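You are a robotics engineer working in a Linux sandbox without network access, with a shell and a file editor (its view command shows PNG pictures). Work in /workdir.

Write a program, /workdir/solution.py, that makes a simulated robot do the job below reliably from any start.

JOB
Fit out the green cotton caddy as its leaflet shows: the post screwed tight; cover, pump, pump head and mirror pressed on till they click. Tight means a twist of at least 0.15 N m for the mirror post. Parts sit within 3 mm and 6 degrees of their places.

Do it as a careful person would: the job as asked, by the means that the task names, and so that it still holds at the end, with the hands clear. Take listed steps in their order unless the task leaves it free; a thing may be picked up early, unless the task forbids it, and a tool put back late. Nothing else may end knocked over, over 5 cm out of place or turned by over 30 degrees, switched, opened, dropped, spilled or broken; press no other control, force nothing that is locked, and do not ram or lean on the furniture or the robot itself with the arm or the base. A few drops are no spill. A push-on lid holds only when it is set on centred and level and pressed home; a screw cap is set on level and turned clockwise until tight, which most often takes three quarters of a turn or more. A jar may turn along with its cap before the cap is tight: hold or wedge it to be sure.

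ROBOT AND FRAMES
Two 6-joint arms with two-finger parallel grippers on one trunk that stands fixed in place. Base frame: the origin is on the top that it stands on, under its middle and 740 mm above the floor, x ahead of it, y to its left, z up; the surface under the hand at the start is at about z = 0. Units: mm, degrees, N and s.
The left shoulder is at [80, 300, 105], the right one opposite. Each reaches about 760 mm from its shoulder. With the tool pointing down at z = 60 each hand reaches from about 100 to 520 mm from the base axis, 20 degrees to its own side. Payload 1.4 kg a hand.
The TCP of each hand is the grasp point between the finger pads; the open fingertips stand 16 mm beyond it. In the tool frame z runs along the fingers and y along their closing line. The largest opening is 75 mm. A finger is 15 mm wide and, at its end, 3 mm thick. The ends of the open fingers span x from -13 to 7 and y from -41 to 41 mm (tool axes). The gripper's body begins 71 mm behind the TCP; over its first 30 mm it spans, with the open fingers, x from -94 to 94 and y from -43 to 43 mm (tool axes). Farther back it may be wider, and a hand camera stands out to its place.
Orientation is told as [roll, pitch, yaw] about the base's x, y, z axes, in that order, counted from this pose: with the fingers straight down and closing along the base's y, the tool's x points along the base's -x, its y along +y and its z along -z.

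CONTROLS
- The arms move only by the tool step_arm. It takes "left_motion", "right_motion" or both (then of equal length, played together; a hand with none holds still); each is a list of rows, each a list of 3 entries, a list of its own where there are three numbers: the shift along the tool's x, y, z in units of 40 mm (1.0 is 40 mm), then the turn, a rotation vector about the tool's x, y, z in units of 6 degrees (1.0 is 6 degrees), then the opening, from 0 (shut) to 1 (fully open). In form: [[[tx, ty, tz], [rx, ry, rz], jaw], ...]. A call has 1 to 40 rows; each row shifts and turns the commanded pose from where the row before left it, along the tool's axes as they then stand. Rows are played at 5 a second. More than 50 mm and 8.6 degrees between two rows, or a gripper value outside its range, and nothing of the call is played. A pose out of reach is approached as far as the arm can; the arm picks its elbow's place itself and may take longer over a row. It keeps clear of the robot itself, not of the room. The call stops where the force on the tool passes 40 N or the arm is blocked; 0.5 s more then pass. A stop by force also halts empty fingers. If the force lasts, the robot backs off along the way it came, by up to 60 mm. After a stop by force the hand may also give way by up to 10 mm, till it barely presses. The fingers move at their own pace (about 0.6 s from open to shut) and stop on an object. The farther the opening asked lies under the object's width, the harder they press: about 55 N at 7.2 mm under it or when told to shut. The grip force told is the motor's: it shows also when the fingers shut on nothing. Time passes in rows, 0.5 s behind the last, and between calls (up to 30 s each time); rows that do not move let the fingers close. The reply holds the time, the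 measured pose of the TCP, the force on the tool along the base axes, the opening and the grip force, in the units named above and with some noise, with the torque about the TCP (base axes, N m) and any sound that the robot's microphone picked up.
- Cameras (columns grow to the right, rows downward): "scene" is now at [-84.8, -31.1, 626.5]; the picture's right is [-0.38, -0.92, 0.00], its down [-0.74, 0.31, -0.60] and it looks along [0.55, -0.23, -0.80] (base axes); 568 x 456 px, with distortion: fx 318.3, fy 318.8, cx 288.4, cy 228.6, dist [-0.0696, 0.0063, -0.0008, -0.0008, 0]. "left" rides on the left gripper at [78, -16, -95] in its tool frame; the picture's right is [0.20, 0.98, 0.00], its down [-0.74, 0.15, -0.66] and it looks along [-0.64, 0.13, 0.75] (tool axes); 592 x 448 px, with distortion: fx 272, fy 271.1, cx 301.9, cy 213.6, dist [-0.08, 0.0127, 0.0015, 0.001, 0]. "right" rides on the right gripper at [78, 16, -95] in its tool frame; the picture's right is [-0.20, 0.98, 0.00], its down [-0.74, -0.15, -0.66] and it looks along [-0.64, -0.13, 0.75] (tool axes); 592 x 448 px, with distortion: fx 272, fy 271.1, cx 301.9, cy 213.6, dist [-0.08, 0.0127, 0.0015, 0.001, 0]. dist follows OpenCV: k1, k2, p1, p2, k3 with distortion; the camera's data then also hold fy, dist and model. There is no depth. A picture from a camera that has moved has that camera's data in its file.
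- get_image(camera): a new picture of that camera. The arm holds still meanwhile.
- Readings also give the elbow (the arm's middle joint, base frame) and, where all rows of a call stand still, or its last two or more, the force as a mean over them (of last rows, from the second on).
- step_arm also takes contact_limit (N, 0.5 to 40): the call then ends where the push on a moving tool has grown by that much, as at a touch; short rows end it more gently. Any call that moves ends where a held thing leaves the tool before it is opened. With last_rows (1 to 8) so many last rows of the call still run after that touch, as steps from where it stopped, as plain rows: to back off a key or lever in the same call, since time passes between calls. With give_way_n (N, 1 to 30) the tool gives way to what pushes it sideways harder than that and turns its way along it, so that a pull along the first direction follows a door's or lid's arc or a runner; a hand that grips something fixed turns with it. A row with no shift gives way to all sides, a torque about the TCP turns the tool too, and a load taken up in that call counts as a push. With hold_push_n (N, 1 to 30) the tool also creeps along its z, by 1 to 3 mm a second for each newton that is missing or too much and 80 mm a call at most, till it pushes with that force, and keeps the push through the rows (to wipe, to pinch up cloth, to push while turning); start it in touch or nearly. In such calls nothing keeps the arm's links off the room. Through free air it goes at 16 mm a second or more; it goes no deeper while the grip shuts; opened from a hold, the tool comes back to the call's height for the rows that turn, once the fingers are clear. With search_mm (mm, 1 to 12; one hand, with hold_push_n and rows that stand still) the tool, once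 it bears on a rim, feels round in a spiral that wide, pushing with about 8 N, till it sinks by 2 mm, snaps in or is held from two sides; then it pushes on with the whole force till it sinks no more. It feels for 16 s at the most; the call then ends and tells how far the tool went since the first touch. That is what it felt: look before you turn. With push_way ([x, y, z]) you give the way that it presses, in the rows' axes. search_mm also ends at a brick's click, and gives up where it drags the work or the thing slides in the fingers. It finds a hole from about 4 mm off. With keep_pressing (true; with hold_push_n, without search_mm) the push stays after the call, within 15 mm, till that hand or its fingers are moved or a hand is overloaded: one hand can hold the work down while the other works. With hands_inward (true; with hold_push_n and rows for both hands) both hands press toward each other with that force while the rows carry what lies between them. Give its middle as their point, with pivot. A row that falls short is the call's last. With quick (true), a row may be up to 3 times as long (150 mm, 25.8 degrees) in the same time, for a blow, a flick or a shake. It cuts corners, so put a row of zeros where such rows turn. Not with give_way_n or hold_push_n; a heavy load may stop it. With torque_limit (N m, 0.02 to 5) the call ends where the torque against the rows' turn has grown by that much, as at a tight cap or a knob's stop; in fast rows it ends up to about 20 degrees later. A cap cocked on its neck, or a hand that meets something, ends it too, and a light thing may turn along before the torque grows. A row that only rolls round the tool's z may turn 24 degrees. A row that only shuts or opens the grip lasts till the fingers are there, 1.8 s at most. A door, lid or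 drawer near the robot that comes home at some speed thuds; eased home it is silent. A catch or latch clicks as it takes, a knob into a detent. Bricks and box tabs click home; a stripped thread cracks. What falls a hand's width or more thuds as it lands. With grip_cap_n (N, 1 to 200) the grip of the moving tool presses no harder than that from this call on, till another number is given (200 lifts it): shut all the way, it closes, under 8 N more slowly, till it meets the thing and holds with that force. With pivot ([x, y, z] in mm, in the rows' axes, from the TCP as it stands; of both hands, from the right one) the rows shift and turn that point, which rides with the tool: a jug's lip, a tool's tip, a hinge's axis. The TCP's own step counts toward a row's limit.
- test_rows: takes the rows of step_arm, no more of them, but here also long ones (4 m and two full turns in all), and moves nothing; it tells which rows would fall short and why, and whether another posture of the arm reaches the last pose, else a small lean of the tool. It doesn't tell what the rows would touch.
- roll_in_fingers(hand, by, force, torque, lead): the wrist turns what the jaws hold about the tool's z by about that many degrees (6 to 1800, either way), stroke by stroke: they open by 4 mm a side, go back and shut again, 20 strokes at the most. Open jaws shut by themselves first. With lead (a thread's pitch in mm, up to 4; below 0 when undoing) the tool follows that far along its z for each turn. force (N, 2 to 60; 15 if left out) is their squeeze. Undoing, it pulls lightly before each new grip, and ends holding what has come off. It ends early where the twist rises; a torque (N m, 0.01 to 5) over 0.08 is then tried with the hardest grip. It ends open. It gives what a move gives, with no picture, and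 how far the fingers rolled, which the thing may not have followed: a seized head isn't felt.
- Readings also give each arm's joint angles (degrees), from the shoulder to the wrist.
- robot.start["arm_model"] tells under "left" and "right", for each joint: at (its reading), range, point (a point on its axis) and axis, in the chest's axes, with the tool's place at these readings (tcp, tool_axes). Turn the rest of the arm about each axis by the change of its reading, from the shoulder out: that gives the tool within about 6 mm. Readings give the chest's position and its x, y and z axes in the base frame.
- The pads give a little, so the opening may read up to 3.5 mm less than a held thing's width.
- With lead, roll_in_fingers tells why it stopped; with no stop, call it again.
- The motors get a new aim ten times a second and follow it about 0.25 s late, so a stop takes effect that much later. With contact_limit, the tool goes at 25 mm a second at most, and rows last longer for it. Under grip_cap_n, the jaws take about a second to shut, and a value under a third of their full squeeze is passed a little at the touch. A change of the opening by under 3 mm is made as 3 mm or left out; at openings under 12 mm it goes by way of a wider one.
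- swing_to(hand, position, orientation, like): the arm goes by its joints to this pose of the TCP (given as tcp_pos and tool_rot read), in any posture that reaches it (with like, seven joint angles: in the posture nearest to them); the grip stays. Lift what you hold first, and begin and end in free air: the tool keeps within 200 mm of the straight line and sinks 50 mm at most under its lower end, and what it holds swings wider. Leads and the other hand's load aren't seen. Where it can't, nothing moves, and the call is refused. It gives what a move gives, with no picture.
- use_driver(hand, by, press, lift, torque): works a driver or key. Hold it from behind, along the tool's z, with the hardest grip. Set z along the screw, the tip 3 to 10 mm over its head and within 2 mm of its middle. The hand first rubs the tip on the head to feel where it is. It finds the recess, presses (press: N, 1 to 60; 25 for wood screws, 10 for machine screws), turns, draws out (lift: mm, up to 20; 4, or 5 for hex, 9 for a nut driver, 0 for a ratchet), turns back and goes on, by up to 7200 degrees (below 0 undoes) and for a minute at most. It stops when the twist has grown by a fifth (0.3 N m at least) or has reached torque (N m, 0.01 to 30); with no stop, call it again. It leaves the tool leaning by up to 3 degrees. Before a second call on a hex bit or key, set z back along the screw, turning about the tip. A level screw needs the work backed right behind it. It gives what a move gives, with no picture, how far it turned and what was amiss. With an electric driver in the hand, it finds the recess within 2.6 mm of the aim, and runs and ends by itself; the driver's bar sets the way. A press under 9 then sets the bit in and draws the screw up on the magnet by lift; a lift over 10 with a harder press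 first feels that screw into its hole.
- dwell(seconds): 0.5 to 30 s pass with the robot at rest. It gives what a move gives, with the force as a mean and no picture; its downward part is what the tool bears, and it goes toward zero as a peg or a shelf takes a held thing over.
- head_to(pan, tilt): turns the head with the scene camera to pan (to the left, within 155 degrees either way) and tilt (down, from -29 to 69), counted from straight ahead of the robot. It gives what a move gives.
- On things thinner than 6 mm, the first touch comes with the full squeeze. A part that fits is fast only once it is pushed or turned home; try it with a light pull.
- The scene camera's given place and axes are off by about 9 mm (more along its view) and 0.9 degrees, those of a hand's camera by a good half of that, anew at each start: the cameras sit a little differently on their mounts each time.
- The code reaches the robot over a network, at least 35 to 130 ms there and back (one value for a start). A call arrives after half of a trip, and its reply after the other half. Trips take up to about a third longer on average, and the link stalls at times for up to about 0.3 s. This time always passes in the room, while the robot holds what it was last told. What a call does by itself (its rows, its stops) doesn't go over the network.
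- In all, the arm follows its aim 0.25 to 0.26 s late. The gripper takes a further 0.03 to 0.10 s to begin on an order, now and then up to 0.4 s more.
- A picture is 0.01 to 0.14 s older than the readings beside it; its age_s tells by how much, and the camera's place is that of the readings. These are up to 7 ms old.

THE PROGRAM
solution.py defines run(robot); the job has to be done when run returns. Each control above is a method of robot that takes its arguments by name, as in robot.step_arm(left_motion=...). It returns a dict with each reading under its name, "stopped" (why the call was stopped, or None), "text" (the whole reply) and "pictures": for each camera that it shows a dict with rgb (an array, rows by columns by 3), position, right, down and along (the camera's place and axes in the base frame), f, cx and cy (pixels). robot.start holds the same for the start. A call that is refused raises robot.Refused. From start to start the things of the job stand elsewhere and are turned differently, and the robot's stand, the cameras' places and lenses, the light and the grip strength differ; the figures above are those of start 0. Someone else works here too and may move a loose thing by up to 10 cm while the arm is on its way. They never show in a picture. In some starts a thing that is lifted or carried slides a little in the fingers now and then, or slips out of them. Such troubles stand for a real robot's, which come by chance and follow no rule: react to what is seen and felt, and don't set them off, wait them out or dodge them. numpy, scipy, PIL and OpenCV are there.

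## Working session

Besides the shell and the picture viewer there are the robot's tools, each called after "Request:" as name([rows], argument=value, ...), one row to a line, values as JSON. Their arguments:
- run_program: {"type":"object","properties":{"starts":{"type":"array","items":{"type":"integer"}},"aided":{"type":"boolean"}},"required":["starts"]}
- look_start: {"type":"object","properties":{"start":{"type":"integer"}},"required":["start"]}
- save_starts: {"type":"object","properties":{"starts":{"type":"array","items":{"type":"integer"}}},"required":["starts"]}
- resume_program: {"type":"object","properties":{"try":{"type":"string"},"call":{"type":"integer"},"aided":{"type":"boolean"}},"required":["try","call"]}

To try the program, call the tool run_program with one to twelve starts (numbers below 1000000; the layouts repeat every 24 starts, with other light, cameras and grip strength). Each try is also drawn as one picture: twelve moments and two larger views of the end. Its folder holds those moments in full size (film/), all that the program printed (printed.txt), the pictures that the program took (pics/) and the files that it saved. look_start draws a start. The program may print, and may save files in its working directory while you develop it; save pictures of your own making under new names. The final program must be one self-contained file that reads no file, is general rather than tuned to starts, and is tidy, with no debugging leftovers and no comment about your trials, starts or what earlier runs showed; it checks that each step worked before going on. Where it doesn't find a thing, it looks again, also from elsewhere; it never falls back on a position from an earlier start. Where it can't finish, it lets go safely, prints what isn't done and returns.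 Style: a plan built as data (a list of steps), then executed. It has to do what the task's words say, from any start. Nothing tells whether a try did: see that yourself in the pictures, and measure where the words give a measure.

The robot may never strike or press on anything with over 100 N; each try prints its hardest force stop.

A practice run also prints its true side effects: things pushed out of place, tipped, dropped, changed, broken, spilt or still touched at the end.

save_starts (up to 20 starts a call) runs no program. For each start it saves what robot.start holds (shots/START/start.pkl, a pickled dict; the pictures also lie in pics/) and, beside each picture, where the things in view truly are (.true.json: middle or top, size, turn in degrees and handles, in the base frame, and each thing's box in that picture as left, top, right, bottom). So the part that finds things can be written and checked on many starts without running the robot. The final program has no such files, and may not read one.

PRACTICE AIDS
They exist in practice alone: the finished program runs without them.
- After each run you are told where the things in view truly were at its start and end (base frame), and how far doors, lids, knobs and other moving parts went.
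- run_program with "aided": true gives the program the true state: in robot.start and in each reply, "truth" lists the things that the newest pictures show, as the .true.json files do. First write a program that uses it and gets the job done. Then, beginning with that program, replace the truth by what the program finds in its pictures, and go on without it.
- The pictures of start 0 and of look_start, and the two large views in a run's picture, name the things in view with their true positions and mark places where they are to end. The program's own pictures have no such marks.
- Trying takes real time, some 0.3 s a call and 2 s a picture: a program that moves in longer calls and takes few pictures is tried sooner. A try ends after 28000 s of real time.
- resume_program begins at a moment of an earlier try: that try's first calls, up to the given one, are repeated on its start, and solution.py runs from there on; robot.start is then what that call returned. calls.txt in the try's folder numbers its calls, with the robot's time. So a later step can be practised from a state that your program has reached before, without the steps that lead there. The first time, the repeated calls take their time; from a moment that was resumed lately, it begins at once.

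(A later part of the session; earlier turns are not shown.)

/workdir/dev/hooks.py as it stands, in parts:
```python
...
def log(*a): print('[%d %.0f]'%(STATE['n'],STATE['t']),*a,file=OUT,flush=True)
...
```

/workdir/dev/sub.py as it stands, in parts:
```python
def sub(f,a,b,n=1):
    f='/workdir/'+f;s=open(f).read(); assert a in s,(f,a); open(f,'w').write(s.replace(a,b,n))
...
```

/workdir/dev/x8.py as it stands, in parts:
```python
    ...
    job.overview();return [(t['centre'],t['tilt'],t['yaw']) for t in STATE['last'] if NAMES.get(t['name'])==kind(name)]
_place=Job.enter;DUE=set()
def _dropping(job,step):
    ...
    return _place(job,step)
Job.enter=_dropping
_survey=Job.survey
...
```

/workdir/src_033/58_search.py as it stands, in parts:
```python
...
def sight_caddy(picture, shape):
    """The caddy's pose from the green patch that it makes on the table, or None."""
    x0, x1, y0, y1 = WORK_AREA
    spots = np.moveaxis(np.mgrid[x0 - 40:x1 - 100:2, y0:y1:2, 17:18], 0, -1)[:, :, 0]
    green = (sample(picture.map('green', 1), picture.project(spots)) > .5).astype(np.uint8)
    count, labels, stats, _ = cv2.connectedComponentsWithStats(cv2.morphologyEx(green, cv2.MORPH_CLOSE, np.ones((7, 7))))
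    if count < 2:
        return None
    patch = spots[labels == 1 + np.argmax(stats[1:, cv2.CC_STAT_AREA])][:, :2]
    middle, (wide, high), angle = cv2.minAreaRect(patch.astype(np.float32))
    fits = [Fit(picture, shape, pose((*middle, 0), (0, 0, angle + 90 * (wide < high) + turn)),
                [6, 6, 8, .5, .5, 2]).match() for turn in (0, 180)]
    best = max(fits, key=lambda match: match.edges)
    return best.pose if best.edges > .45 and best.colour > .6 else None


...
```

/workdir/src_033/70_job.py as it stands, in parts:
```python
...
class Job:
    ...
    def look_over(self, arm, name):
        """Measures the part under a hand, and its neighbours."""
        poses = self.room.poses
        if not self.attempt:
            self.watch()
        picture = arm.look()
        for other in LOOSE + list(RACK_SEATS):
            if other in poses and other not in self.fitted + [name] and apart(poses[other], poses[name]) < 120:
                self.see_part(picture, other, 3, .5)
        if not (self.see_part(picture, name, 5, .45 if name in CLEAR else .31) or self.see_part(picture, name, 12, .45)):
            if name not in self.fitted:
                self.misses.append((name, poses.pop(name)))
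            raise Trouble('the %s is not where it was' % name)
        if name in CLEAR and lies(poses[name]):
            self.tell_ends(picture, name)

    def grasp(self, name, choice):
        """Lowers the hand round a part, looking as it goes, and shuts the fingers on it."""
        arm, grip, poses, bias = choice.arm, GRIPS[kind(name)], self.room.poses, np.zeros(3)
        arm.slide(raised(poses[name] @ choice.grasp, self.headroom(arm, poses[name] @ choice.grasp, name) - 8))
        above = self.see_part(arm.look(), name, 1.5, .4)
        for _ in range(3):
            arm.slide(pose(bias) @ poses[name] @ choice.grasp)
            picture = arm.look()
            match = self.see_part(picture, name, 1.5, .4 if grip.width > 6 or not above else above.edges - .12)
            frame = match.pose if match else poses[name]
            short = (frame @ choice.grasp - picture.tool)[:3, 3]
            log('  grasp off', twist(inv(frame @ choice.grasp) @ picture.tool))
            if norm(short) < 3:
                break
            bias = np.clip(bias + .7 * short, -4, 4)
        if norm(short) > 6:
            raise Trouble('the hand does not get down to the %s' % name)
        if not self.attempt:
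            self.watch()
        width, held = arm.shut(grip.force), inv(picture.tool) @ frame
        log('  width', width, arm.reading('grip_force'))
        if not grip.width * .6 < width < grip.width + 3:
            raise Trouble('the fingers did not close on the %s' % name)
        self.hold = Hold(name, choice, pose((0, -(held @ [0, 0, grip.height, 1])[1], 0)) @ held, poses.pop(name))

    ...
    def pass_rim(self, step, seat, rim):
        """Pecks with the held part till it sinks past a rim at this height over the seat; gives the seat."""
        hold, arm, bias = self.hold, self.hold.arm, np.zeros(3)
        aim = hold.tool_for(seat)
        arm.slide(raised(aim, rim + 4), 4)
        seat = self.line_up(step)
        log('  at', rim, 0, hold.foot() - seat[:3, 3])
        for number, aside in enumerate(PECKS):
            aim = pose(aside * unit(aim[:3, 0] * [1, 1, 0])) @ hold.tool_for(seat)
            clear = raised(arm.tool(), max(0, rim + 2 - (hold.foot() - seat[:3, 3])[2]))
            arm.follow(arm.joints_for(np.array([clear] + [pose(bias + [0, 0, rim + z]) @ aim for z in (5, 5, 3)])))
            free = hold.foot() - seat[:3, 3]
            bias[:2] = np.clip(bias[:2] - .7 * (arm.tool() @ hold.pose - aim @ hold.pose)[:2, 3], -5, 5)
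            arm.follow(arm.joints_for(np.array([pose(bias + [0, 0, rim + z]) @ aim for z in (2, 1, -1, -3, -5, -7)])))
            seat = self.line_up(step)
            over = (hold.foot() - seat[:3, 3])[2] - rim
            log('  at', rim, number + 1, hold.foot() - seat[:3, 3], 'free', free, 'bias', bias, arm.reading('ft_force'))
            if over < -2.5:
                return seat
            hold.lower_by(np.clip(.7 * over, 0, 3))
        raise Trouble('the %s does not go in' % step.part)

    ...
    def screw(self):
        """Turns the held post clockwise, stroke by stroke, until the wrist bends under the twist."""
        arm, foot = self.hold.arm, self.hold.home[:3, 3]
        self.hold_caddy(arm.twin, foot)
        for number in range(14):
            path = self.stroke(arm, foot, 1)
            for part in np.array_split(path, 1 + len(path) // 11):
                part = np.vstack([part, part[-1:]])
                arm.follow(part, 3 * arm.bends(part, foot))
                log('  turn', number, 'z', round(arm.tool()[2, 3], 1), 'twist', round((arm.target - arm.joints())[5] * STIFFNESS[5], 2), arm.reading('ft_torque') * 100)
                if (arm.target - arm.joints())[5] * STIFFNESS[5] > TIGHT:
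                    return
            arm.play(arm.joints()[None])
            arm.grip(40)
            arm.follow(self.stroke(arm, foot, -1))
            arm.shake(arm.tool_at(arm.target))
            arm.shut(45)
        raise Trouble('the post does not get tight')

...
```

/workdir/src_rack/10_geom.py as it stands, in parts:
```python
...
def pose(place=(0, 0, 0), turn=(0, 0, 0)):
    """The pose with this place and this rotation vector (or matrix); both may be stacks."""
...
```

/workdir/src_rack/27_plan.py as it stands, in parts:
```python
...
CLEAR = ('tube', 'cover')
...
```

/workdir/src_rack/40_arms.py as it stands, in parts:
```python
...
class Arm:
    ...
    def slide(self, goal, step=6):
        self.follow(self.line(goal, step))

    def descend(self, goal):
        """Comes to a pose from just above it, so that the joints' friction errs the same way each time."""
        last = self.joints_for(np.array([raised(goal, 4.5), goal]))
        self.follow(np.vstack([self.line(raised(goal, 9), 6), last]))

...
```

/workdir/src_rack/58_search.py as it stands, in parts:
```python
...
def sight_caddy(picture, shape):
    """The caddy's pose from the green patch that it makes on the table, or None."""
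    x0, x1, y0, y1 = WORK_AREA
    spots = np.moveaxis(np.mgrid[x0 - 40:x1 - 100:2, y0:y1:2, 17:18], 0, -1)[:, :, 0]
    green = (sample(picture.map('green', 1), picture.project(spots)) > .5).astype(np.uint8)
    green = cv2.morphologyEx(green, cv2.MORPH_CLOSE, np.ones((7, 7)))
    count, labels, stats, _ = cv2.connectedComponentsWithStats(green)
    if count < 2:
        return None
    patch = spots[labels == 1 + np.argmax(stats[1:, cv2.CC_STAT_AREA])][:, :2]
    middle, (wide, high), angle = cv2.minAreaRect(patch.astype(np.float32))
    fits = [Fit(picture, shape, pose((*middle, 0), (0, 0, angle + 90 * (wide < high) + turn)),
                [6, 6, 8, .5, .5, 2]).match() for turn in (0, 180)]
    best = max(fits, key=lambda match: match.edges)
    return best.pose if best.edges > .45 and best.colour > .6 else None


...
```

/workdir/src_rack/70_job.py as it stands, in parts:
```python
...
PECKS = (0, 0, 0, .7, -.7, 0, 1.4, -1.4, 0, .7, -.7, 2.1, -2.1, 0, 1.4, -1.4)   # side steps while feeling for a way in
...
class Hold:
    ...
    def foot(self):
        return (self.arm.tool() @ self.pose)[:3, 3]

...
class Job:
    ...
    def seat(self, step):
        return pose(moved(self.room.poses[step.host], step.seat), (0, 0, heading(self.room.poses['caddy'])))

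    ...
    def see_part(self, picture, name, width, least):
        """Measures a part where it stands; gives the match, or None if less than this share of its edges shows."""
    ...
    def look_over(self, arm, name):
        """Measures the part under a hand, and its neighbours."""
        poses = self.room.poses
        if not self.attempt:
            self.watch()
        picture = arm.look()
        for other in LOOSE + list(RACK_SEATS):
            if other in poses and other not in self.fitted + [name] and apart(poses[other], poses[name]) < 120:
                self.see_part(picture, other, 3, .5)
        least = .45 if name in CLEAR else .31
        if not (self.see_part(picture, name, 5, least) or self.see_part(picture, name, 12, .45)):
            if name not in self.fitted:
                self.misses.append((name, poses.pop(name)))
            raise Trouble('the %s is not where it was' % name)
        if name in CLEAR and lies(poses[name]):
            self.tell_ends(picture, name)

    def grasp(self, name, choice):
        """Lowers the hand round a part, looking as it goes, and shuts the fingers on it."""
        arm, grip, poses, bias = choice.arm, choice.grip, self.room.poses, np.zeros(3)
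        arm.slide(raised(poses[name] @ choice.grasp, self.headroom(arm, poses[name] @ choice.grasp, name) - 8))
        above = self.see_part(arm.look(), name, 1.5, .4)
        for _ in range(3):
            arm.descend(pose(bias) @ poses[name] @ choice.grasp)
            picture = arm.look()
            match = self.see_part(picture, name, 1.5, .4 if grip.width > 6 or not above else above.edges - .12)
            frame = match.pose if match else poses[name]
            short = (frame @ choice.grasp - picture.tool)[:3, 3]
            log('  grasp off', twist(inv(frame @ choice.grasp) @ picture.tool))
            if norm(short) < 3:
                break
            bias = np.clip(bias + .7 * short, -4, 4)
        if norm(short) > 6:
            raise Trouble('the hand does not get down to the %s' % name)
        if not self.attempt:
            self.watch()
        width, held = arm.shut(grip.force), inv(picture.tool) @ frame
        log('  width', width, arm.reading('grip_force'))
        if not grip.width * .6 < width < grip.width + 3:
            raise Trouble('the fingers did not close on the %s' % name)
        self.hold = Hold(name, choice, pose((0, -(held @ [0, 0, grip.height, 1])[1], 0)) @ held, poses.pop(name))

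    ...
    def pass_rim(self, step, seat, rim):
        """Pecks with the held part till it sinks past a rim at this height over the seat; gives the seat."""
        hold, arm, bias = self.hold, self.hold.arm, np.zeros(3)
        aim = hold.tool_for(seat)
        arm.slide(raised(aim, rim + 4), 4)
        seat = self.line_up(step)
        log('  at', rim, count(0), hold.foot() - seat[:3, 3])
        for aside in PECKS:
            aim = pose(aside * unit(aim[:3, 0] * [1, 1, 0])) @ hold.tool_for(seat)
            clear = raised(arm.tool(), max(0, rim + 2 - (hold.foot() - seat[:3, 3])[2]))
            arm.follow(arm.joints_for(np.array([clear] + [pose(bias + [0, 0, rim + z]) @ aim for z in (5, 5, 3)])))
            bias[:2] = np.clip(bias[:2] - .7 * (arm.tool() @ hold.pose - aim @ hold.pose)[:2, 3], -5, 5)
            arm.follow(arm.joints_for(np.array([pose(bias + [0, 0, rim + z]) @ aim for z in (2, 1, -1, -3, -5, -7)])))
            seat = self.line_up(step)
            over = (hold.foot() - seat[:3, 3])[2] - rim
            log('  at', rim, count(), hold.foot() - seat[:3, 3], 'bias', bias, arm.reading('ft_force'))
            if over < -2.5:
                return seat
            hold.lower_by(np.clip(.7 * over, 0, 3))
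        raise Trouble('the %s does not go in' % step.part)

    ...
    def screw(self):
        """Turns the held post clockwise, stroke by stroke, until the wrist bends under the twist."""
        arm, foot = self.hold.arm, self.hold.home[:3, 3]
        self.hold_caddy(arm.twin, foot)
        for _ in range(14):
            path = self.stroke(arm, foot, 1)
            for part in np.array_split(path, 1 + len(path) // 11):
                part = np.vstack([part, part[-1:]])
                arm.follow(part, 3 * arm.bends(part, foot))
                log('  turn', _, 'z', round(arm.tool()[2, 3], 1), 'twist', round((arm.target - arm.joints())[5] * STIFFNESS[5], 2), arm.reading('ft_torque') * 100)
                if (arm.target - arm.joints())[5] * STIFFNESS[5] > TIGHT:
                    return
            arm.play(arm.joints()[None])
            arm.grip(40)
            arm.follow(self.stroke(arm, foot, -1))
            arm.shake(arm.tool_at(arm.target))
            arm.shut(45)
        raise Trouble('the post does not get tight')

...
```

```bash
cd /workdir; rm -r src; cp -r src_033 src; cp src_rack/40_arms.py src/; cat > /tmp/e.py <<'E'
exec(open('/workdir/dev/sub.py').read())
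f='src/70_job.py'
sub(f,"arm.slide(pose(bias) @ poses[name] @ choice.grasp)","arm.descend(pose(bias) @ poses[name] @ choice.grasp)")
sub(f,"for number, aside in enumerate(PECKS):","for aside in PECKS:")
sub(f,"            free = hold.foot() - seat[:3, 3]\n","")
sub(f,"log('  at', rim, number + 1, hold.foot() - seat[:3, 3], 'free', free, 'bias'","log('  at', rim, count(), hold.foot() - seat[:3, 3], 'bias'")
sub(f,"log('  at', rim, 0, hold","log('  at', rim, count(0), hold")
sub(f,"for number in range(14):","for _ in range(14):")
sub(f,"log('  turn', number, 'z'","log('  turn', _, 'z'")
sub('src/58_search.py',"""    count, labels, stats, _ = cv2.connectedComponentsWithStats(cv2.morphologyEx(green, cv2.MORPH_CLOSE, np.ones((7, 7))))
""","""    green = cv2.morphologyEx(green, cv2.MORPH_CLOSE, np.ones((7, 7)))
    count, labels, stats, _ = cv2.connectedComponentsWithStats(green)
""")
sub(f,"""        if not (self.see_part(picture, name, 5, .45 if name in CLEAR else .31) or self.see_part(picture, name, 12, .45)):
""","""        least = .45 if name in CLEAR else .31
        if not (self.see_part(picture, name, 5, least) or self.see_part(picture, name, 12, .45)):
""")
sub('dev/x8.py',"_place=Job.enter","_place=Job.place");sub('dev/x8.py',"Job.enter=_dropping","Job.place=_dropping")
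E
python /tmp/e.py; python dev/final.py; dev/build.sh dev/x3.py
cat > dev/check.py <<'E'
# check.py RUN : troubles and the true end state in the caddy's frame, from the logs
import sys,glob,re,pickle,numpy as np
for r in sorted(glob.glob(f'/workdir/runs/{sys.argv[1]}_*'),key=lambda s:int(s.split('start')[1])):
    t=open(r+'/out.txt').read()
    print(r.split('_')[1],'slid',t.count('SLID'),'out',t.count('left the tool'),'strokes',1+max([int(x) for x in re.findall(r'turn (\d+) z',t)],default=-1),'maxpeck',max([int(x) for x in re.findall(r'  at \d+ (\d+) ',t)],default=0),re.findall(r'TROUBLE (.*)',t),'Traceback' in t or '')
E
python dev/check.py 037
```

```text
1853 lines
used once ['run']
unknown set()
start66 slid 1 out 0 strokes 7 maxpeck 1 [] 
start67 slid 0 out 0 strokes 7 maxpeck 1 [] 
start72 slid 0 out 0 strokes 7 maxpeck 1 ['the lid has been moved'] 
start73 slid 2 out 0 strokes 7 maxpeck 2 ['the hand does not get down to the tube'] 
start74 slid 0 out 0 strokes 7 maxpeck 3 ['the pads 1 is not where it was'] 
start75 slid 1 out 0 strokes 7 maxpeck 2 [] 
start76 slid 0 out 0 strokes 7 maxpeck 1 [] 
start77 slid 0 out 0 strokes 7 maxpeck 2 [] 
start78 slid 0 out 0 strokes 7 maxpeck 2 [] 
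start79 slid 0 out 0 strokes 7 maxpeck 1 ['the hand does not get down to the pot', 'the lid is not where it was'] 
start80 slid 0 out 0 strokes 7 maxpeck 1 [] 
start81 slid 0 out 0 strokes 7 maxpeck 5 ['the pads 1 is not where it was'] 
```

Request:
run_program(starts=[82,83,84,85,86,87,88,89,90,91,96,97], aided=true)

```text
start 82: the program ran to its end; ended at 1146 s after 1026 calls; force stops 0; side effects: none; picture: runs/039_start82/film.png
truly, at the start (base frame, mm): caddy base middle [265.0, -53.0, 16.0], turned -85.0 degrees; ring dish middle [378.0, -96.0, 7.0], turned -89.0 degrees; pad tube middle [226.0, 140.0, 39.0], turned -70.0 degrees; bud pot middle [458.0, -42.0, 20.0], turned -80.0 degrees; toner bottle middle [485.0, 185.0, 35.0], turned -89.0 degrees; cotton pad stack middle [230.0, 244.0, 15.0], turned -82.0 degrees; cotton pad stack middle [318.0, 150.0, 15.0], turned -64.0 degrees; cotton bud bundle middle [413.0, 117.0, 36.0], turned -109.0 degrees; tube lid middle [373.0, 5.0, 14.0], turned -81.0 degrees; face brush middle [364.0, -311.0, 78.0], turned -104.0 degrees; cream spatula middle [412.0, -323.0, 68.0], turned -14.0 degrees; mirror post middle [198.0, -241.0, 49.0], turned -84.0 degrees; toner pump middle [315.0, -300.0, 39.0], turned -104.0 degrees; bud cover middle [468.0, -140.0, 27.0], turned -83.0 degrees; pump head middle [417.0, -220.0, 11.0], turned -79.0 degrees; swivel mirror middle [468.0, -336.0, 84.0], turned -104.0 degrees
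truly, at the end (base frame, mm): caddy base middle [266.0, -54.0, 16.0], turned -85.0 degrees; ring dish middle [286.0, -151.0, 26.0], turned -88.0 degrees; pad tube middle [257.0, 44.0, 44.0], turned -79.0 degrees; bud pot middle [263.0, -26.0, 25.0], turned -60.0 degrees; toner bottle middle [268.0, -87.0, 40.0], turned -175.0 degrees; cotton pad stack middle [257.0, 44.0, 54.0], turned -86.0 degrees; cotton pad stack middle [257.0, 44.0, 24.0], turned -88.0 degrees; cotton bud bundle middle [263.0, -26.0, 45.0], turned -139.0 degrees; tube lid middle [256.0, 43.0, 90.0], turned -60.0 degrees; face brush middle [244.0, -135.0, 57.0], turned -44.0 degrees; cream spatula middle [247.0, -169.0, 47.0], turned 95.0 degrees; mirror post middle [287.0, -151.0, 71.0], turned -43.0 degrees; toner pump middle [268.0, -87.0, 58.0], turned -42.0 degrees; bud cover middle [263.0, -26.0, 62.0], turned -36.0 degrees; pump head middle [268.0, -87.0, 94.0], turned -46.0 degrees; swivel mirror middle [287.0, -151.0, 151.0], turned -85.0 degrees

start 83: the program ran to its end; ended at 1098 s after 797 calls; force stops 0; side effects: none; picture: runs/039_start83/film.png
truly, at the start (base frame, mm): caddy base middle [263.0, -58.0, 16.0], turned -96.0 degrees; ring dish middle [443.0, -67.0, 7.0], turned -60.0 degrees; pad tube middle [195.0, 141.0, 39.0], turned -99.0 degrees; bud pot middle [394.0, 39.0, 20.0], turned -90.0 degrees; toner bottle middle [449.0, 214.0, 35.0], turned -94.0 degrees; cotton pad stack middle [216.0, 260.0, 15.0], turned -103.0 degrees; cotton pad stack middle [367.0, 222.0, 15.0], turned -77.0 degrees; cotton bud bundle middle [472.0, 21.0, 36.0], turned -73.0 degrees; tube lid middle [369.0, 142.0, 14.0], turned -91.0 degrees; face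 brush middle [321.0, -326.0, 78.0], turned -109.0 degrees; cream spatula middle [368.0, -342.0, 68.0], turned -19.0 degrees; mirror post middle [239.0, -225.0, 49.0], turned -91.0 degrees; toner pump middle [274.0, -309.0, 39.0], turned -109.0 degrees; bud cover middle [382.0, -152.0, 27.0], turned -103.0 degrees; pump head middle [474.0, -200.0, 11.0], turned -99.0 degrees; swivel mirror middle [422.0, -361.0, 84.0], turned -109.0 degrees
truly, at the end (base frame, mm): caddy base middle [263.0, -59.0, 16.0], turned -97.0 degrees; ring dish middle [264.0, -159.0, 26.0], turned -26.0 degrees; pad tube middle [274.0, 37.0, 44.0], turned -100.0 degrees; bud pot middle [267.0, -31.0, 25.0], turned -126.0 degrees; toner bottle middle [259.0, -92.0, 40.0], turned 173.0 degrees; cotton pad stack middle [274.0, 38.0, 54.0], turned 170.0 degrees; cotton pad stack middle [274.0, 36.0, 24.0], turned -114.0 degrees; cotton bud bundle middle [267.0, -32.0, 45.0], turned -97.0 degrees; tube lid middle [274.0, 37.0, 90.0], turned -114.0 degrees; face brush middle [226.0, -134.0, 57.0], turned -57.0 degrees; cream spatula middle [222.0, -168.0, 47.0], turned 83.0 degrees; mirror post middle [265.0, -158.0, 71.0], turned -17.0 degrees; toner pump middle [259.0, -92.0, 58.0], turned -45.0 degrees; bud cover middle [267.0, -31.0, 62.0], turned -89.0 degrees; pump head middle [259.0, -92.0, 94.0], turned -66.0 degrees; swivel mirror middle [265.0, -158.0, 151.0], turned -97.0 degrees

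start 84: the program ran to its end; ended at 1122 s after 672 calls; force stops 0; side effects: none; picture: runs/039_start84/film.png
truly, at the start (base frame, mm): caddy base middle [279.0, -57.0, 16.0], turned -97.0 degrees; ring dish middle [452.0, -42.0, 7.0], turned -82.0 degrees; pad tube middle [214.0, 138.0, 39.0], turned -119.0 degrees; bud pot middle [387.0, 45.0, 20.0], turned -90.0 degrees; toner bottle middle [485.0, 163.0, 35.0], turned -71.0 degrees; cotton pad stack middle [226.0, 224.0, 15.0], turned -82.0 degrees; cotton pad stack middle [405.0, 146.0, 15.0], turned -115.0 degrees; cotton bud bundle middle [462.0, 71.0, 36.0], turned -91.0 degrees; tube lid middle [323.0, 136.0, 14.0], turned -88.0 degrees; face brush middle [334.0, -334.0, 78.0], turned -88.0 degrees; cream spatula middle [384.0, -335.0, 68.0], turned 2.0 degrees; mirror post middle [313.0, -254.0, 49.0], turned -68.0 degrees; toner pump middle [284.0, -335.0, 39.0], turned -88.0 degrees; bud cover middle [478.0, -154.0, 27.0], turned -94.0 degrees; pump head middle [473.0, -221.0, 11.0], turned -71.0 degrees; swivel mirror middle [441.0, -331.0, 84.0], turned -88.0 degrees
truly, at the end (base frame, mm): caddy base middle [279.0, -57.0, 16.0], turned -98.0 degrees; ring dish middle [278.0, -157.0, 26.0], turned -84.0 degrees; pad tube middle [291.0, 40.0, 44.0], turned -123.0 degrees; bud pot middle [283.0, -30.0, 25.0], turned -72.0 degrees; toner bottle middle [275.0, -91.0, 40.0], turned 172.0 degrees; cotton pad stack middle [292.0, 40.0, 24.0], turned -104.0 degrees; cotton pad stack middle [291.0, 40.0, 54.0], turned -123.0 degrees; cotton bud bundle middle [282.0, -30.0, 45.0], turned -117.0 degrees; tube lid middle [290.0, 40.0, 90.0], turned -105.0 degrees;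 face brush middle [240.0, -132.0, 57.0], turned -41.0 degrees; cream spatula middle [236.0, -167.0, 47.0], turned 82.0 degrees; mirror post middle [279.0, -157.0, 71.0], turned 22.0 degrees; toner pump middle [275.0, -91.0, 58.0], turned -54.0 degrees; bud cover middle [283.0, -30.0, 62.0], turned -49.0 degrees; pump head middle [275.0, -91.0, 94.0], turned -40.0 degrees; swivel mirror middle [279.0, -157.0, 151.0], turned -98.0 degrees

start 85: the program ran to its end; ended at 1119 s after 665 calls; force stops 0; side effects: none; picture: runs/039_start85/film.png
truly, at the start (base frame, mm): caddy base middle [254.0, -48.0, 16.0], turned -95.0 degrees; ring dish middle [364.0, -109.0, 7.0], turned -61.0 degrees; pad tube middle [286.0, 141.0, 39.0], turned -93.0 degrees; bud pot middle [440.0, 4.0, 20.0], turned -73.0 degrees; toner bottle middle [483.0, 191.0, 35.0], turned -105.0 degrees; cotton pad stack middle [183.0, 217.0, 15.0], turned -90.0 degrees; cotton pad stack middle [363.0, 234.0, 15.0], turned -87.0 degrees; cotton bud bundle middle [494.0, 123.0, 36.0], turned -75.0 degrees; tube lid middle [386.0, 122.0, 14.0], turned -74.0 degrees; face brush middle [382.0, -299.0, 78.0], turned -81.0 degrees; cream spatula middle [435.0, -305.0, 68.0], turned -3.0 degrees; mirror post middle [348.0, -237.0, 49.0], turned -99.0 degrees; toner pump middle [335.0, -300.0, 39.0], turned -93.0 degrees; bud cover middle [458.0, -86.0, 27.0], turned -105.0 degrees; pump head middle [411.0, -185.0, 11.0], turned -94.0 degrees; swivel mirror middle [492.0, -308.0, 84.0], turned -93.0 degrees
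truly, at the end (base frame, mm): caddy base middle [254.0, -48.0, 16.0], turned -96.0 degrees; ring dish middle [257.0, -148.0, 26.0], turned -56.0 degrees; pad tube middle [263.0, 49.0, 44.0], turned -107.0 degrees; bud pot middle [256.0, -19.0, 25.0], turned -92.0 degrees; toner bottle middle [250.0, -81.0, 40.0], turned 175.0 degrees; cotton pad stack middle [263.0, 49.0, 54.0], turned -49.0 degrees; cotton pad stack middle [264.0, 48.0, 24.0], turned -130.0 degrees; cotton bud bundle middle [255.0, -19.0, 45.0], turned -111.0 degrees; tube lid middle [262.0, 48.0, 90.0], turned -96.0 degrees; face brush middle [218.0, -124.0, 57.0], turned -34.0 degrees; cream spatula middle [215.0, -158.0, 47.0], turned 84.0 degrees; mirror post middle [258.0, -147.0, 71.0], turned -26.0 degrees; toner pump middle [250.0, -81.0, 58.0], turned -46.0 degrees; bud cover middle [256.0, -19.0, 62.0], turned -79.0 degrees; pump head middle [250.0, -81.0, 94.0], turned -64.0 degrees; swivel mirror middle [258.0, -147.0, 151.0], turned -95.0 degrees

start 86: the program ran to its end; ended at 1123 s after 1145 calls; force stops 0; side effects: none; picture: runs/039_start86/film.png
truly, at the start (base frame, mm): caddy base middle [246.0, -49.0, 16.0], turned -88.0 degrees; ring dish middle [390.0, -130.0, 7.0], turned -84.0 degrees; pad tube middle [287.0, 137.0, 39.0], turned -94.0 degrees; bud pot middle [431.0, 14.0, 20.0], turned -91.0 degrees; toner bottle middle [478.0, 169.0, 35.0], turned -124.0 degrees; cotton pad stack middle [180.0, 242.0, 15.0], turned -61.0 degrees; cotton pad stack middle [279.0, 239.0, 15.0], turned -102.0 degrees; cotton bud bundle middle [483.0, 95.0, 36.0], turned -97.0 degrees; tube lid middle [382.0, 135.0, 14.0], turned -95.0 degrees;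 face brush middle [275.0, -333.0, 78.0], turned -75.0 degrees; cream spatula middle [323.0, -320.0, 68.0], turned 15.0 degrees; mirror post middle [322.0, -242.0, 49.0], turned -61.0 degrees; toner pump middle [227.0, -346.0, 39.0], turned -75.0 degrees; bud cover middle [475.0, -66.0, 27.0], turned -75.0 degrees; pump head middle [396.0, -209.0, 11.0], turned -57.0 degrees; swivel mirror middle [378.0, -305.0, 84.0], turned -75.0 degrees
truly, at the end (base frame, mm): caddy base middle [246.0, -49.0, 16.0], turned -88.0 degrees; ring dish middle [262.0, -147.0, 26.0], turned -75.0 degrees; pad tube middle [242.0, 49.0, 44.0], turned -113.0 degrees; bud pot middle [245.0, -21.0, 25.0], turned -114.0 degrees; toner bottle middle [247.0, -83.0, 40.0], turned -178.0 degrees; cotton pad stack middle [242.0, 48.0, 54.0], turned -138.0 degrees; cotton pad stack middle [243.0, 48.0, 24.0], turned -113.0 degrees; cotton bud bundle middle [244.0, -21.0, 45.0], turned -131.0 degrees; tube lid middle [243.0, 48.0, 90.0], turned -123.0 degrees; face brush middle [221.0, -129.0, 57.0], turned -23.0 degrees; cream spatula middle [222.0, -164.0, 47.0], turned 92.0 degrees; mirror post middle [263.0, -147.0, 71.0], turned 22.0 degrees; toner pump middle [247.0, -83.0, 58.0], turned -46.0 degrees; bud cover middle [245.0, -21.0, 62.0], turned -33.0 degrees; pump head middle [247.0, -83.0, 94.0], turned -23.0 degrees; swivel mirror middle [263.0, -147.0, 151.0], turned -87.0 degrees

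start 87: the program ran to its end; ended at 1217 s after 1208 calls; force stops 0; side effects: none; picture: runs/039_start87/film.png
truly, at the start (base frame, mm): caddy base middle [263.0, -158.0, 16.0], turned -76.0 degrees; ring dish middle [389.0, -177.0, 7.0], turned -70.0 degrees; pad tube middle [192.0, 52.0, 39.0], turned -121.0 degrees; bud pot middle [471.0, -113.0, 20.0], turned -99.0 degrees; toner bottle middle [437.0, 106.0, 35.0], turned -103.0 degrees; cotton pad stack middle [188.0, 143.0, 15.0], turned -65.0 degrees; cotton pad stack middle [293.0, 132.0, 15.0], turned -85.0 degrees; cotton bud bundle middle [473.0, 32.0, 36.0], turned -86.0 degrees; tube lid middle [335.0, 37.0, 14.0], turned -99.0 degrees; face brush middle [264.0, -404.0, 78.0], turned -80.0 degrees; cream spatula middle [313.0, -395.0, 68.0], turned 10.0 degrees; mirror post middle [300.0, -327.0, 49.0], turned -90.0 degrees; bud cover middle [459.0, -253.0, 27.0], turned -90.0 degrees; pump head middle [455.0, -332.0, 11.0], turned -112.0 degrees; swivel mirror middle [369.0, -385.0, 84.0], turned -80.0 degrees; drawer divider middle [411.0, 276.0, 17.0], turned -90.0 degrees
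truly, at the end (base frame, mm): caddy base middle [263.0, -158.0, 16.0], turned -76.0 degrees; ring dish middle [299.0, -251.0, 26.0], turned -79.0 degrees; pad tube middle [239.0, -64.0, 44.0], turned -123.0 degrees; bud pot middle [256.0, -130.0, 25.0], turned -82.0 degrees; toner bottle middle [271.0, -190.0, 40.0], turned -166.0 degrees; cotton pad stack middle [238.0, -64.0, 24.0], turned -79.0 degrees; cotton pad stack middle [238.0, -64.0, 54.0], turned -114.0 degrees; cotton bud bundle middle [255.0, -130.0, 45.0], turned -119.0 degrees; tube lid middle [239.0, -64.0, 90.0], turned -120.0 degrees; face brush middle [255.0, -241.0, 57.0], turned 8.0 degrees; cream spatula middle [263.0, -276.0, 47.0], turned -77.0 degrees; mirror post middle [300.0, -251.0, 71.0], turned -29.0 degrees; toner pump middle [271.0, -190.0, 58.0], turned -62.0 degrees; bud cover middle [256.0, -130.0, 62.0], turned -27.0 degrees; pump head middle [271.0, -190.0, 94.0], turned -65.0 degrees; swivel mirror middle [300.0, -251.0, 151.0], turned -76.0 degrees
Trying again: a pose is out of the left hand's reach.
Trying again: the tube is not where it was.

start 88: the program ran to its end; ended at 1188 s after 944 calls; force stops 0; side effects: none; picture: runs/039_start88/film.png
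truly, at the start (base frame, mm): caddy base middle [229.0, -49.0, 16.0], turned -111.0 degrees; ring dish middle [385.0, -65.0, 7.0], turned -88.0 degrees; pad tube middle [290.0, 140.0, 39.0], turned -90.0 degrees; bud pot middle [474.0, 0.0, 20.0], turned -101.0 degrees; toner bottle middle [460.0, 173.0, 35.0], turned -124.0 degrees; cotton pad stack middle [207.0, 172.0, 15.0], turned -68.0 degrees; cotton pad stack middle [374.0, 223.0, 15.0], turned -86.0 degrees; cotton bud bundle middle [486.0, 107.0, 36.0], turned -98.0 degrees; tube lid middle [378.0, 107.0, 14.0], turned -85.0 degrees; face brush middle [308.0, -335.0, 78.0], turned -83.0 degrees; cream spatula middle [358.0, -329.0, 68.0], turned 7.0 degrees; mirror post middle [394.0, -240.0, 49.0], turned -117.0 degrees; toner pump middle [258.0, -341.0, 39.0], turned -83.0 degrees; bud cover middle [415.0, -148.0, 27.0], turned -112.0 degrees; pump head middle [460.0, -233.0, 11.0], turned -121.0 degrees; swivel mirror middle [414.0, -322.0, 84.0], turned -83.0 degrees
truly, at the end (base frame, mm): caddy base middle [228.0, -49.0, 16.0], turned -111.0 degrees; ring dish middle [204.0, -146.0, 25.0], turned -130.0 degrees; pad tube middle [263.0, 41.0, 44.0], turned -108.0 degrees; bud pot middle [238.0, -23.0, 25.0], turned -128.0 degrees; toner bottle middle [215.0, -82.0, 40.0], turned 159.0 degrees; cotton pad stack middle [263.0, 42.0, 54.0], turned -82.0 degrees; cotton pad stack middle [263.0, 41.0, 24.0], turned -124.0 degrees; cotton bud bundle middle [237.0, -22.0, 45.0], turned -135.0 degrees; tube lid middle [263.0, 42.0, 90.0], turned -106.0 degrees; face brush middle [173.0, -113.0, 57.0], turned -34.0 degrees; cream spatula middle [161.0, -146.0, 47.0], turned 69.0 degrees; mirror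 post middle [204.0, -146.0, 71.0], turned -24.0 degrees; toner pump middle [215.0, -82.0, 58.0], turned -36.0 degrees; bud cover middle [238.0, -23.0, 62.0], turned -79.0 degrees; pump head middle [215.0, -82.0, 94.0], turned -77.0 degrees; swivel mirror middle [204.0, -146.0, 151.0], turned -111.0 degrees
Trying again: the dish is not where it was.
Trying again: no hand can bring the dish to its place.

start 89: the program ran to its end; ended at 1097 s after 669 calls; force stops 0; side effects: none; picture: runs/039_start89/film.png
truly, at the start (base frame, mm): caddy base middle [292.0, -55.0, 16.0], turned -91.0 degrees; ring dish middle [381.0, -76.0, 7.0], turned -83.0 degrees; pad tube middle [189.0, 78.0, 39.0], turned -85.0 degrees; bud pot middle [465.0, -6.0, 20.0], turned -61.0 degrees; toner bottle middle [538.0, 151.0, 35.0], turned -87.0 degrees; cotton pad stack middle [211.0, 262.0, 15.0], turned -58.0 degrees; cotton pad stack middle [456.0, 221.0, 15.0], turned -122.0 degrees; cotton bud bundle middle [475.0, 112.0, 36.0], turned -106.0 degrees; tube lid middle [386.0, 113.0, 14.0], turned -88.0 degrees; face brush middle [365.0, -324.0, 78.0], turned -70.0 degrees; cream spatula middle [412.0, -306.0, 68.0], turned 20.0 degrees; mirror post middle [236.0, -239.0, 49.0], turned -118.0 degrees; toner pump middle [318.0, -341.0, 39.0], turned -70.0 degrees; bud cover middle [479.0, -140.0, 27.0], turned -110.0 degrees; pump head middle [388.0, -181.0, 11.0], turned -108.0 degrees; swivel mirror middle [466.0, -286.0, 84.0], turned -70.0 degrees
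truly, at the end (base frame, mm): caddy base middle [292.0, -56.0, 16.0], turned -91.0 degrees; ring dish middle [302.0, -155.0, 26.0], turned -88.0 degrees; pad tube middle [293.0, 42.0, 44.0], turned -74.0 degrees; bud pot middle [292.0, -28.0, 25.0], turned -47.0 degrees; toner bottle middle [291.0, -90.0, 40.0], turned 179.0 degrees; cotton pad stack middle [292.0, 42.0, 54.0], turned -45.0 degrees; cotton pad stack middle [293.0, 42.0, 24.0], turned -157.0 degrees; cotton bud bundle middle [291.0, -27.0, 45.0], turned -135.0 degrees; tube lid middle [293.0, 43.0, 90.0], turned -106.0 degrees; face brush middle [262.0, -134.0, 57.0], turned -12.0 degrees; cream spatula middle [261.0, -170.0, 47.0], turned 89.0 degrees; mirror post middle [303.0, -155.0, 71.0], turned -38.0 degrees; toner pump middle [291.0, -90.0, 58.0], turned -49.0 degrees; bud cover middle [292.0, -28.0, 62.0], turned -67.0 degrees; pump head middle [291.0, -90.0, 94.0], turned -101.0 degrees; swivel mirror middle [303.0, -155.0, 151.0], turned -91.0 degrees

start 90: the program ran to its end; ended at 1161 s after 721 calls; force stops 0; side effects: none; picture: runs/039_start90/film.png
truly, at the start (base frame, mm): caddy base middle [260.0, -42.0, 16.0], turned -92.0 degrees; ring dish middle [360.0, -75.0, 7.0], turned -76.0 degrees; pad tube middle [284.0, 148.0, 39.0], turned -92.0 degrees; bud pot middle [424.0, 7.0, 20.0], turned -92.0 degrees; toner bottle middle [454.0, 141.0, 35.0], turned -82.0 degrees; cotton pad stack middle [192.0, 171.0, 15.0], turned -103.0 degrees; cotton pad stack middle [362.0, 194.0, 15.0], turned -72.0 degrees; cotton bud bundle middle [453.0, 72.0, 36.0], turned -92.0 degrees; tube lid middle [371.0, 102.0, 14.0], turned -90.0 degrees; face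 brush middle [334.0, -305.0, 78.0], turned -79.0 degrees; cream spatula middle [383.0, -298.0, 68.0], turned 11.0 degrees; mirror post middle [221.0, -230.0, 49.0], turned -96.0 degrees; toner pump middle [284.0, -315.0, 39.0], turned -79.0 degrees; bud cover middle [452.0, -89.0, 27.0], turned -79.0 degrees; pump head middle [462.0, -206.0, 11.0], turned -69.0 degrees; swivel mirror middle [439.0, -285.0, 84.0], turned -79.0 degrees
truly, at the end (base frame, mm): caddy base middle [261.0, -42.0, 16.0], turned -92.0 degrees; ring dish middle [269.0, -142.0, 26.0], turned -75.0 degrees; pad tube middle [264.0, 54.0, 44.0], turned -110.0 degrees; bud pot middle [261.0, -15.0, 25.0], turned -91.0 degrees; toner bottle middle [260.0, -77.0, 40.0], turned 178.0 degrees; cotton pad stack middle [263.0, 54.0, 54.0], turned -137.0 degrees; cotton pad stack middle [264.0, 55.0, 24.0], turned -110.0 degrees; cotton bud bundle middle [260.0, -14.0, 45.0], turned -119.0 degrees; tube lid middle [263.0, 55.0, 90.0], turned -107.0 degrees; face brush middle [229.0, -121.0, 57.0], turned -31.0 degrees; cream spatula middle [228.0, -156.0, 47.0], turned 88.0 degrees; mirror post middle [269.0, -142.0, 71.0], turned -18.0 degrees; toner pump middle [260.0, -77.0, 58.0], turned -43.0 degrees; bud cover middle [261.0, -15.0, 62.0], turned -52.0 degrees; pump head middle [260.0, -77.0, 94.0], turned -34.0 degrees; swivel mirror middle [269.0, -142.0, 151.0], turned -92.0 degrees

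start 91: the program ran to its end; ended at 1102 s after 1130 calls; force stops 0; side effects: none; picture: runs/039_start91/film.png
truly, at the start (base frame, mm): caddy base middle [249.0, -47.0, 16.0], turned -84.0 degrees; ring dish middle [355.0, -147.0, 7.0], turned -84.0 degrees; pad tube middle [177.0, 162.0, 39.0], turned -106.0 degrees; bud pot middle [391.0, 54.0, 20.0], turned -83.0 degrees; toner bottle middle [475.0, 211.0, 35.0], turned -92.0 degrees; cotton pad stack middle [278.0, 226.0, 15.0], turned -101.0 degrees; cotton pad stack middle [407.0, 232.0, 15.0], turned -88.0 degrees; cotton bud bundle middle [464.0, 41.0, 36.0], turned -82.0 degrees; tube lid middle [337.0, 143.0, 14.0], turned -96.0 degrees; face brush middle [337.0, -345.0, 78.0], turned -70.0 degrees; cream spatula middle [381.0, -326.0, 68.0], turned 21.0 degrees; mirror post middle [295.0, -247.0, 49.0], turned -87.0 degrees; toner pump middle [290.0, -362.0, 39.0], turned -70.0 degrees; bud cover middle [434.0, -138.0, 27.0], turned -102.0 degrees; pump head middle [382.0, -236.0, 11.0], turned -82.0 degrees; swivel mirror middle [438.0, -308.0, 84.0], turned -70.0 degrees
truly, at the end (base frame, mm): caddy base middle [249.0, -48.0, 16.0], turned -84.0 degrees; ring dish middle [271.0, -145.0, 26.0], turned -75.0 degrees; pad tube middle [239.0, 48.0, 44.0], turned -111.0 degrees; bud pot middle [246.0, -20.0, 25.0], turned -121.0 degrees; toner bottle middle [252.0, -82.0, 40.0], turned -174.0 degrees; cotton pad stack middle [238.0, 49.0, 24.0], turned -136.0 degrees; cotton pad stack middle [239.0, 48.0, 54.0], turned -132.0 degrees; cotton bud bundle middle [246.0, -20.0, 45.0], turned -110.0 degrees; tube lid middle [239.0, 49.0, 90.0], turned -121.0 degrees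; face brush middle [229.0, -129.0, 57.0], turned -13.0 degrees; cream spatula middle [231.0, -165.0, 47.0], turned 96.0 degrees; mirror post middle [272.0, -145.0, 71.0], turned 5.0 degrees; toner pump middle [252.0, -82.0, 58.0], turned -34.0 degrees; bud cover middle [246.0, -20.0, 62.0], turned -54.0 degrees; pump head middle [252.0, -82.0, 94.0], turned -74.0 degrees; swivel mirror middle [272.0, -145.0, 151.0], turned -84.0 degrees

start 96: the program ran to its end; ended at 1248 s after 866 calls; force stops 0; side effects: none; picture: runs/039_start96/film.png
truly, at the start (base frame, mm): caddy base middle [257.0, -157.0, 16.0], turned -101.0 degrees; ring dish middle [370.0, -285.0, 7.0], turned -92.0 degrees; pad tube middle [263.0, 45.0, 39.0], turned -94.0 degrees; bud pot middle [414.0, -132.0, 20.0], turned -55.0 degrees; toner bottle middle [484.0, 115.0, 35.0], turned -83.0 degrees; cotton pad stack middle [222.0, 144.0, 15.0], turned -63.0 degrees; cotton pad stack middle [377.0, 137.0, 15.0], turned -98.0 degrees; cotton bud bundle middle [477.0, -35.0, 36.0], turned -128.0 degrees; tube lid middle [388.0, 21.0, 14.0], turned -83.0 degrees; face brush middle [313.0, -406.0, 78.0], turned -105.0 degrees; cream spatula middle [361.0, -419.0, 68.0], turned -15.0 degrees; mirror post middle [373.0, -213.0, 49.0], turned -81.0 degrees; toner pump middle [264.0, -392.0, 39.0], turned -105.0 degrees; bud cover middle [465.0, -240.0, 27.0], turned -98.0 degrees; pump head middle [479.0, -308.0, 11.0], turned -89.0 degrees; swivel mirror middle [416.0, -434.0, 84.0], turned -105.0 degrees
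truly, at the end (base frame, mm): caddy base middle [253.0, -157.0, 16.0], turned -102.0 degrees; ring dish middle [244.0, -257.0, 26.0], turned -53.0 degrees; pad tube middle [273.0, -64.0, 44.0], turned -106.0 degrees; bud pot middle [259.0, -131.0, 25.0], turned -42.0 degrees; toner bottle middle [245.0, -191.0, 40.0], turned 167.0 degrees; cotton pad stack middle [272.0, -63.0, 54.0], turned -79.0 degrees; cotton pad stack middle [272.0, -64.0, 24.0], turned -128.0 degrees; cotton bud bundle middle [258.0, -132.0, 45.0], turned -122.0 degrees; tube lid middle [272.0, -64.0, 90.0], turned -101.0 degrees; face brush middle [208.0, -229.0, 57.0], turned -48.0 degrees; cream spatula middle [200.0, -263.0, 47.0], turned 77.0 degrees; mirror post middle [244.0, -257.0, 71.0], turned -26.0 degrees; toner pump middle [245.0, -191.0, 58.0], turned -71.0 degrees; bud cover middle [259.0, -131.0, 62.0], turned -54.0 degrees; pump head middle [245.0, -190.0, 94.0], turned -61.0 degrees; swivel mirror middle [244.0, -257.0, 151.0], turned -103.0 degrees
Trying again: the caddy has been moved.

start 97: the program ran to its end; ended at 1210 s after 866 calls; force stops 0; side effects: none; picture: runs/039_start97/film.png
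truly, at the start (base frame, mm): caddy base middle [268.0, -146.0, 16.0], turned -95.0 degrees; ring dish middle [368.0, -337.0, 7.0], turned -83.0 degrees; pad tube middle [293.0, 38.0, 39.0], turned -87.0 degrees; bud pot middle [387.0, -163.0, 20.0], turned -79.0 degrees; toner bottle middle [443.0, 108.0, 35.0], turned -112.0 degrees; cotton pad stack middle [206.0, 106.0, 15.0], turned -102.0 degrees; cotton pad stack middle [362.0, 133.0, 15.0], turned -96.0 degrees; cotton bud bundle middle [467.0, -122.0, 36.0], turned -94.0 degrees; tube lid middle [370.0, 48.0, 14.0], turned -88.0 degrees; cream spatula middle [293.0, -422.0, 68.0], turned -6.0 degrees; mirror post middle [275.0, -341.0, 49.0], turned -83.0 degrees; bud cover middle [398.0, -249.0, 27.0], turned -63.0 degrees; pump head middle [474.0, -347.0, 11.0], turned -97.0 degrees; swivel mirror middle [350.0, -429.0, 84.0], turned -96.0 degrees; drawer divider middle [411.0, 276.0, 17.0], turned -90.0 degrees; drawer divider middle [455.0, 276.0, 17.0], turned -90.0 degrees
truly, at the end (base frame, mm): caddy base middle [268.0, -146.0, 16.0], turned -95.0 degrees; ring dish middle [272.0, -245.0, 26.0], turned -107.0 degrees; pad tube middle [275.0, -50.0, 44.0], turned -93.0 degrees; bud pot middle [270.0, -119.0, 25.0], turned -61.0 degrees; toner bottle middle [264.0, -180.0, 40.0], turned 175.0 degrees; cotton pad stack middle [275.0, -50.0, 54.0], turned -124.0 degrees; cotton pad stack middle [275.0, -49.0, 24.0], turned -124.0 degrees; cotton bud bundle middle [269.0, -119.0, 45.0], turned -62.0 degrees; tube lid middle [275.0, -50.0, 90.0], turned -113.0 degrees; face brush middle [233.0, -223.0, 57.0], turned -24.0 degrees; cream spatula middle [230.0, -257.0, 47.0], turned 86.0 degrees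; mirror post middle [272.0, -246.0, 71.0], turned 1.0 degrees; toner pump middle [264.0, -180.0, 58.0], turned 79.0 degrees; bud cover middle [270.0, -119.0, 62.0], turned -46.0 degrees; pump head middle [264.0, -180.0, 94.0], turned -60.0 degrees; swivel mirror middle [272.0, -246.0, 151.0], turned -95.0 degrees
Trying again: a pose is out of the left hand's reach.
Trying again: the lid has been moved.
```

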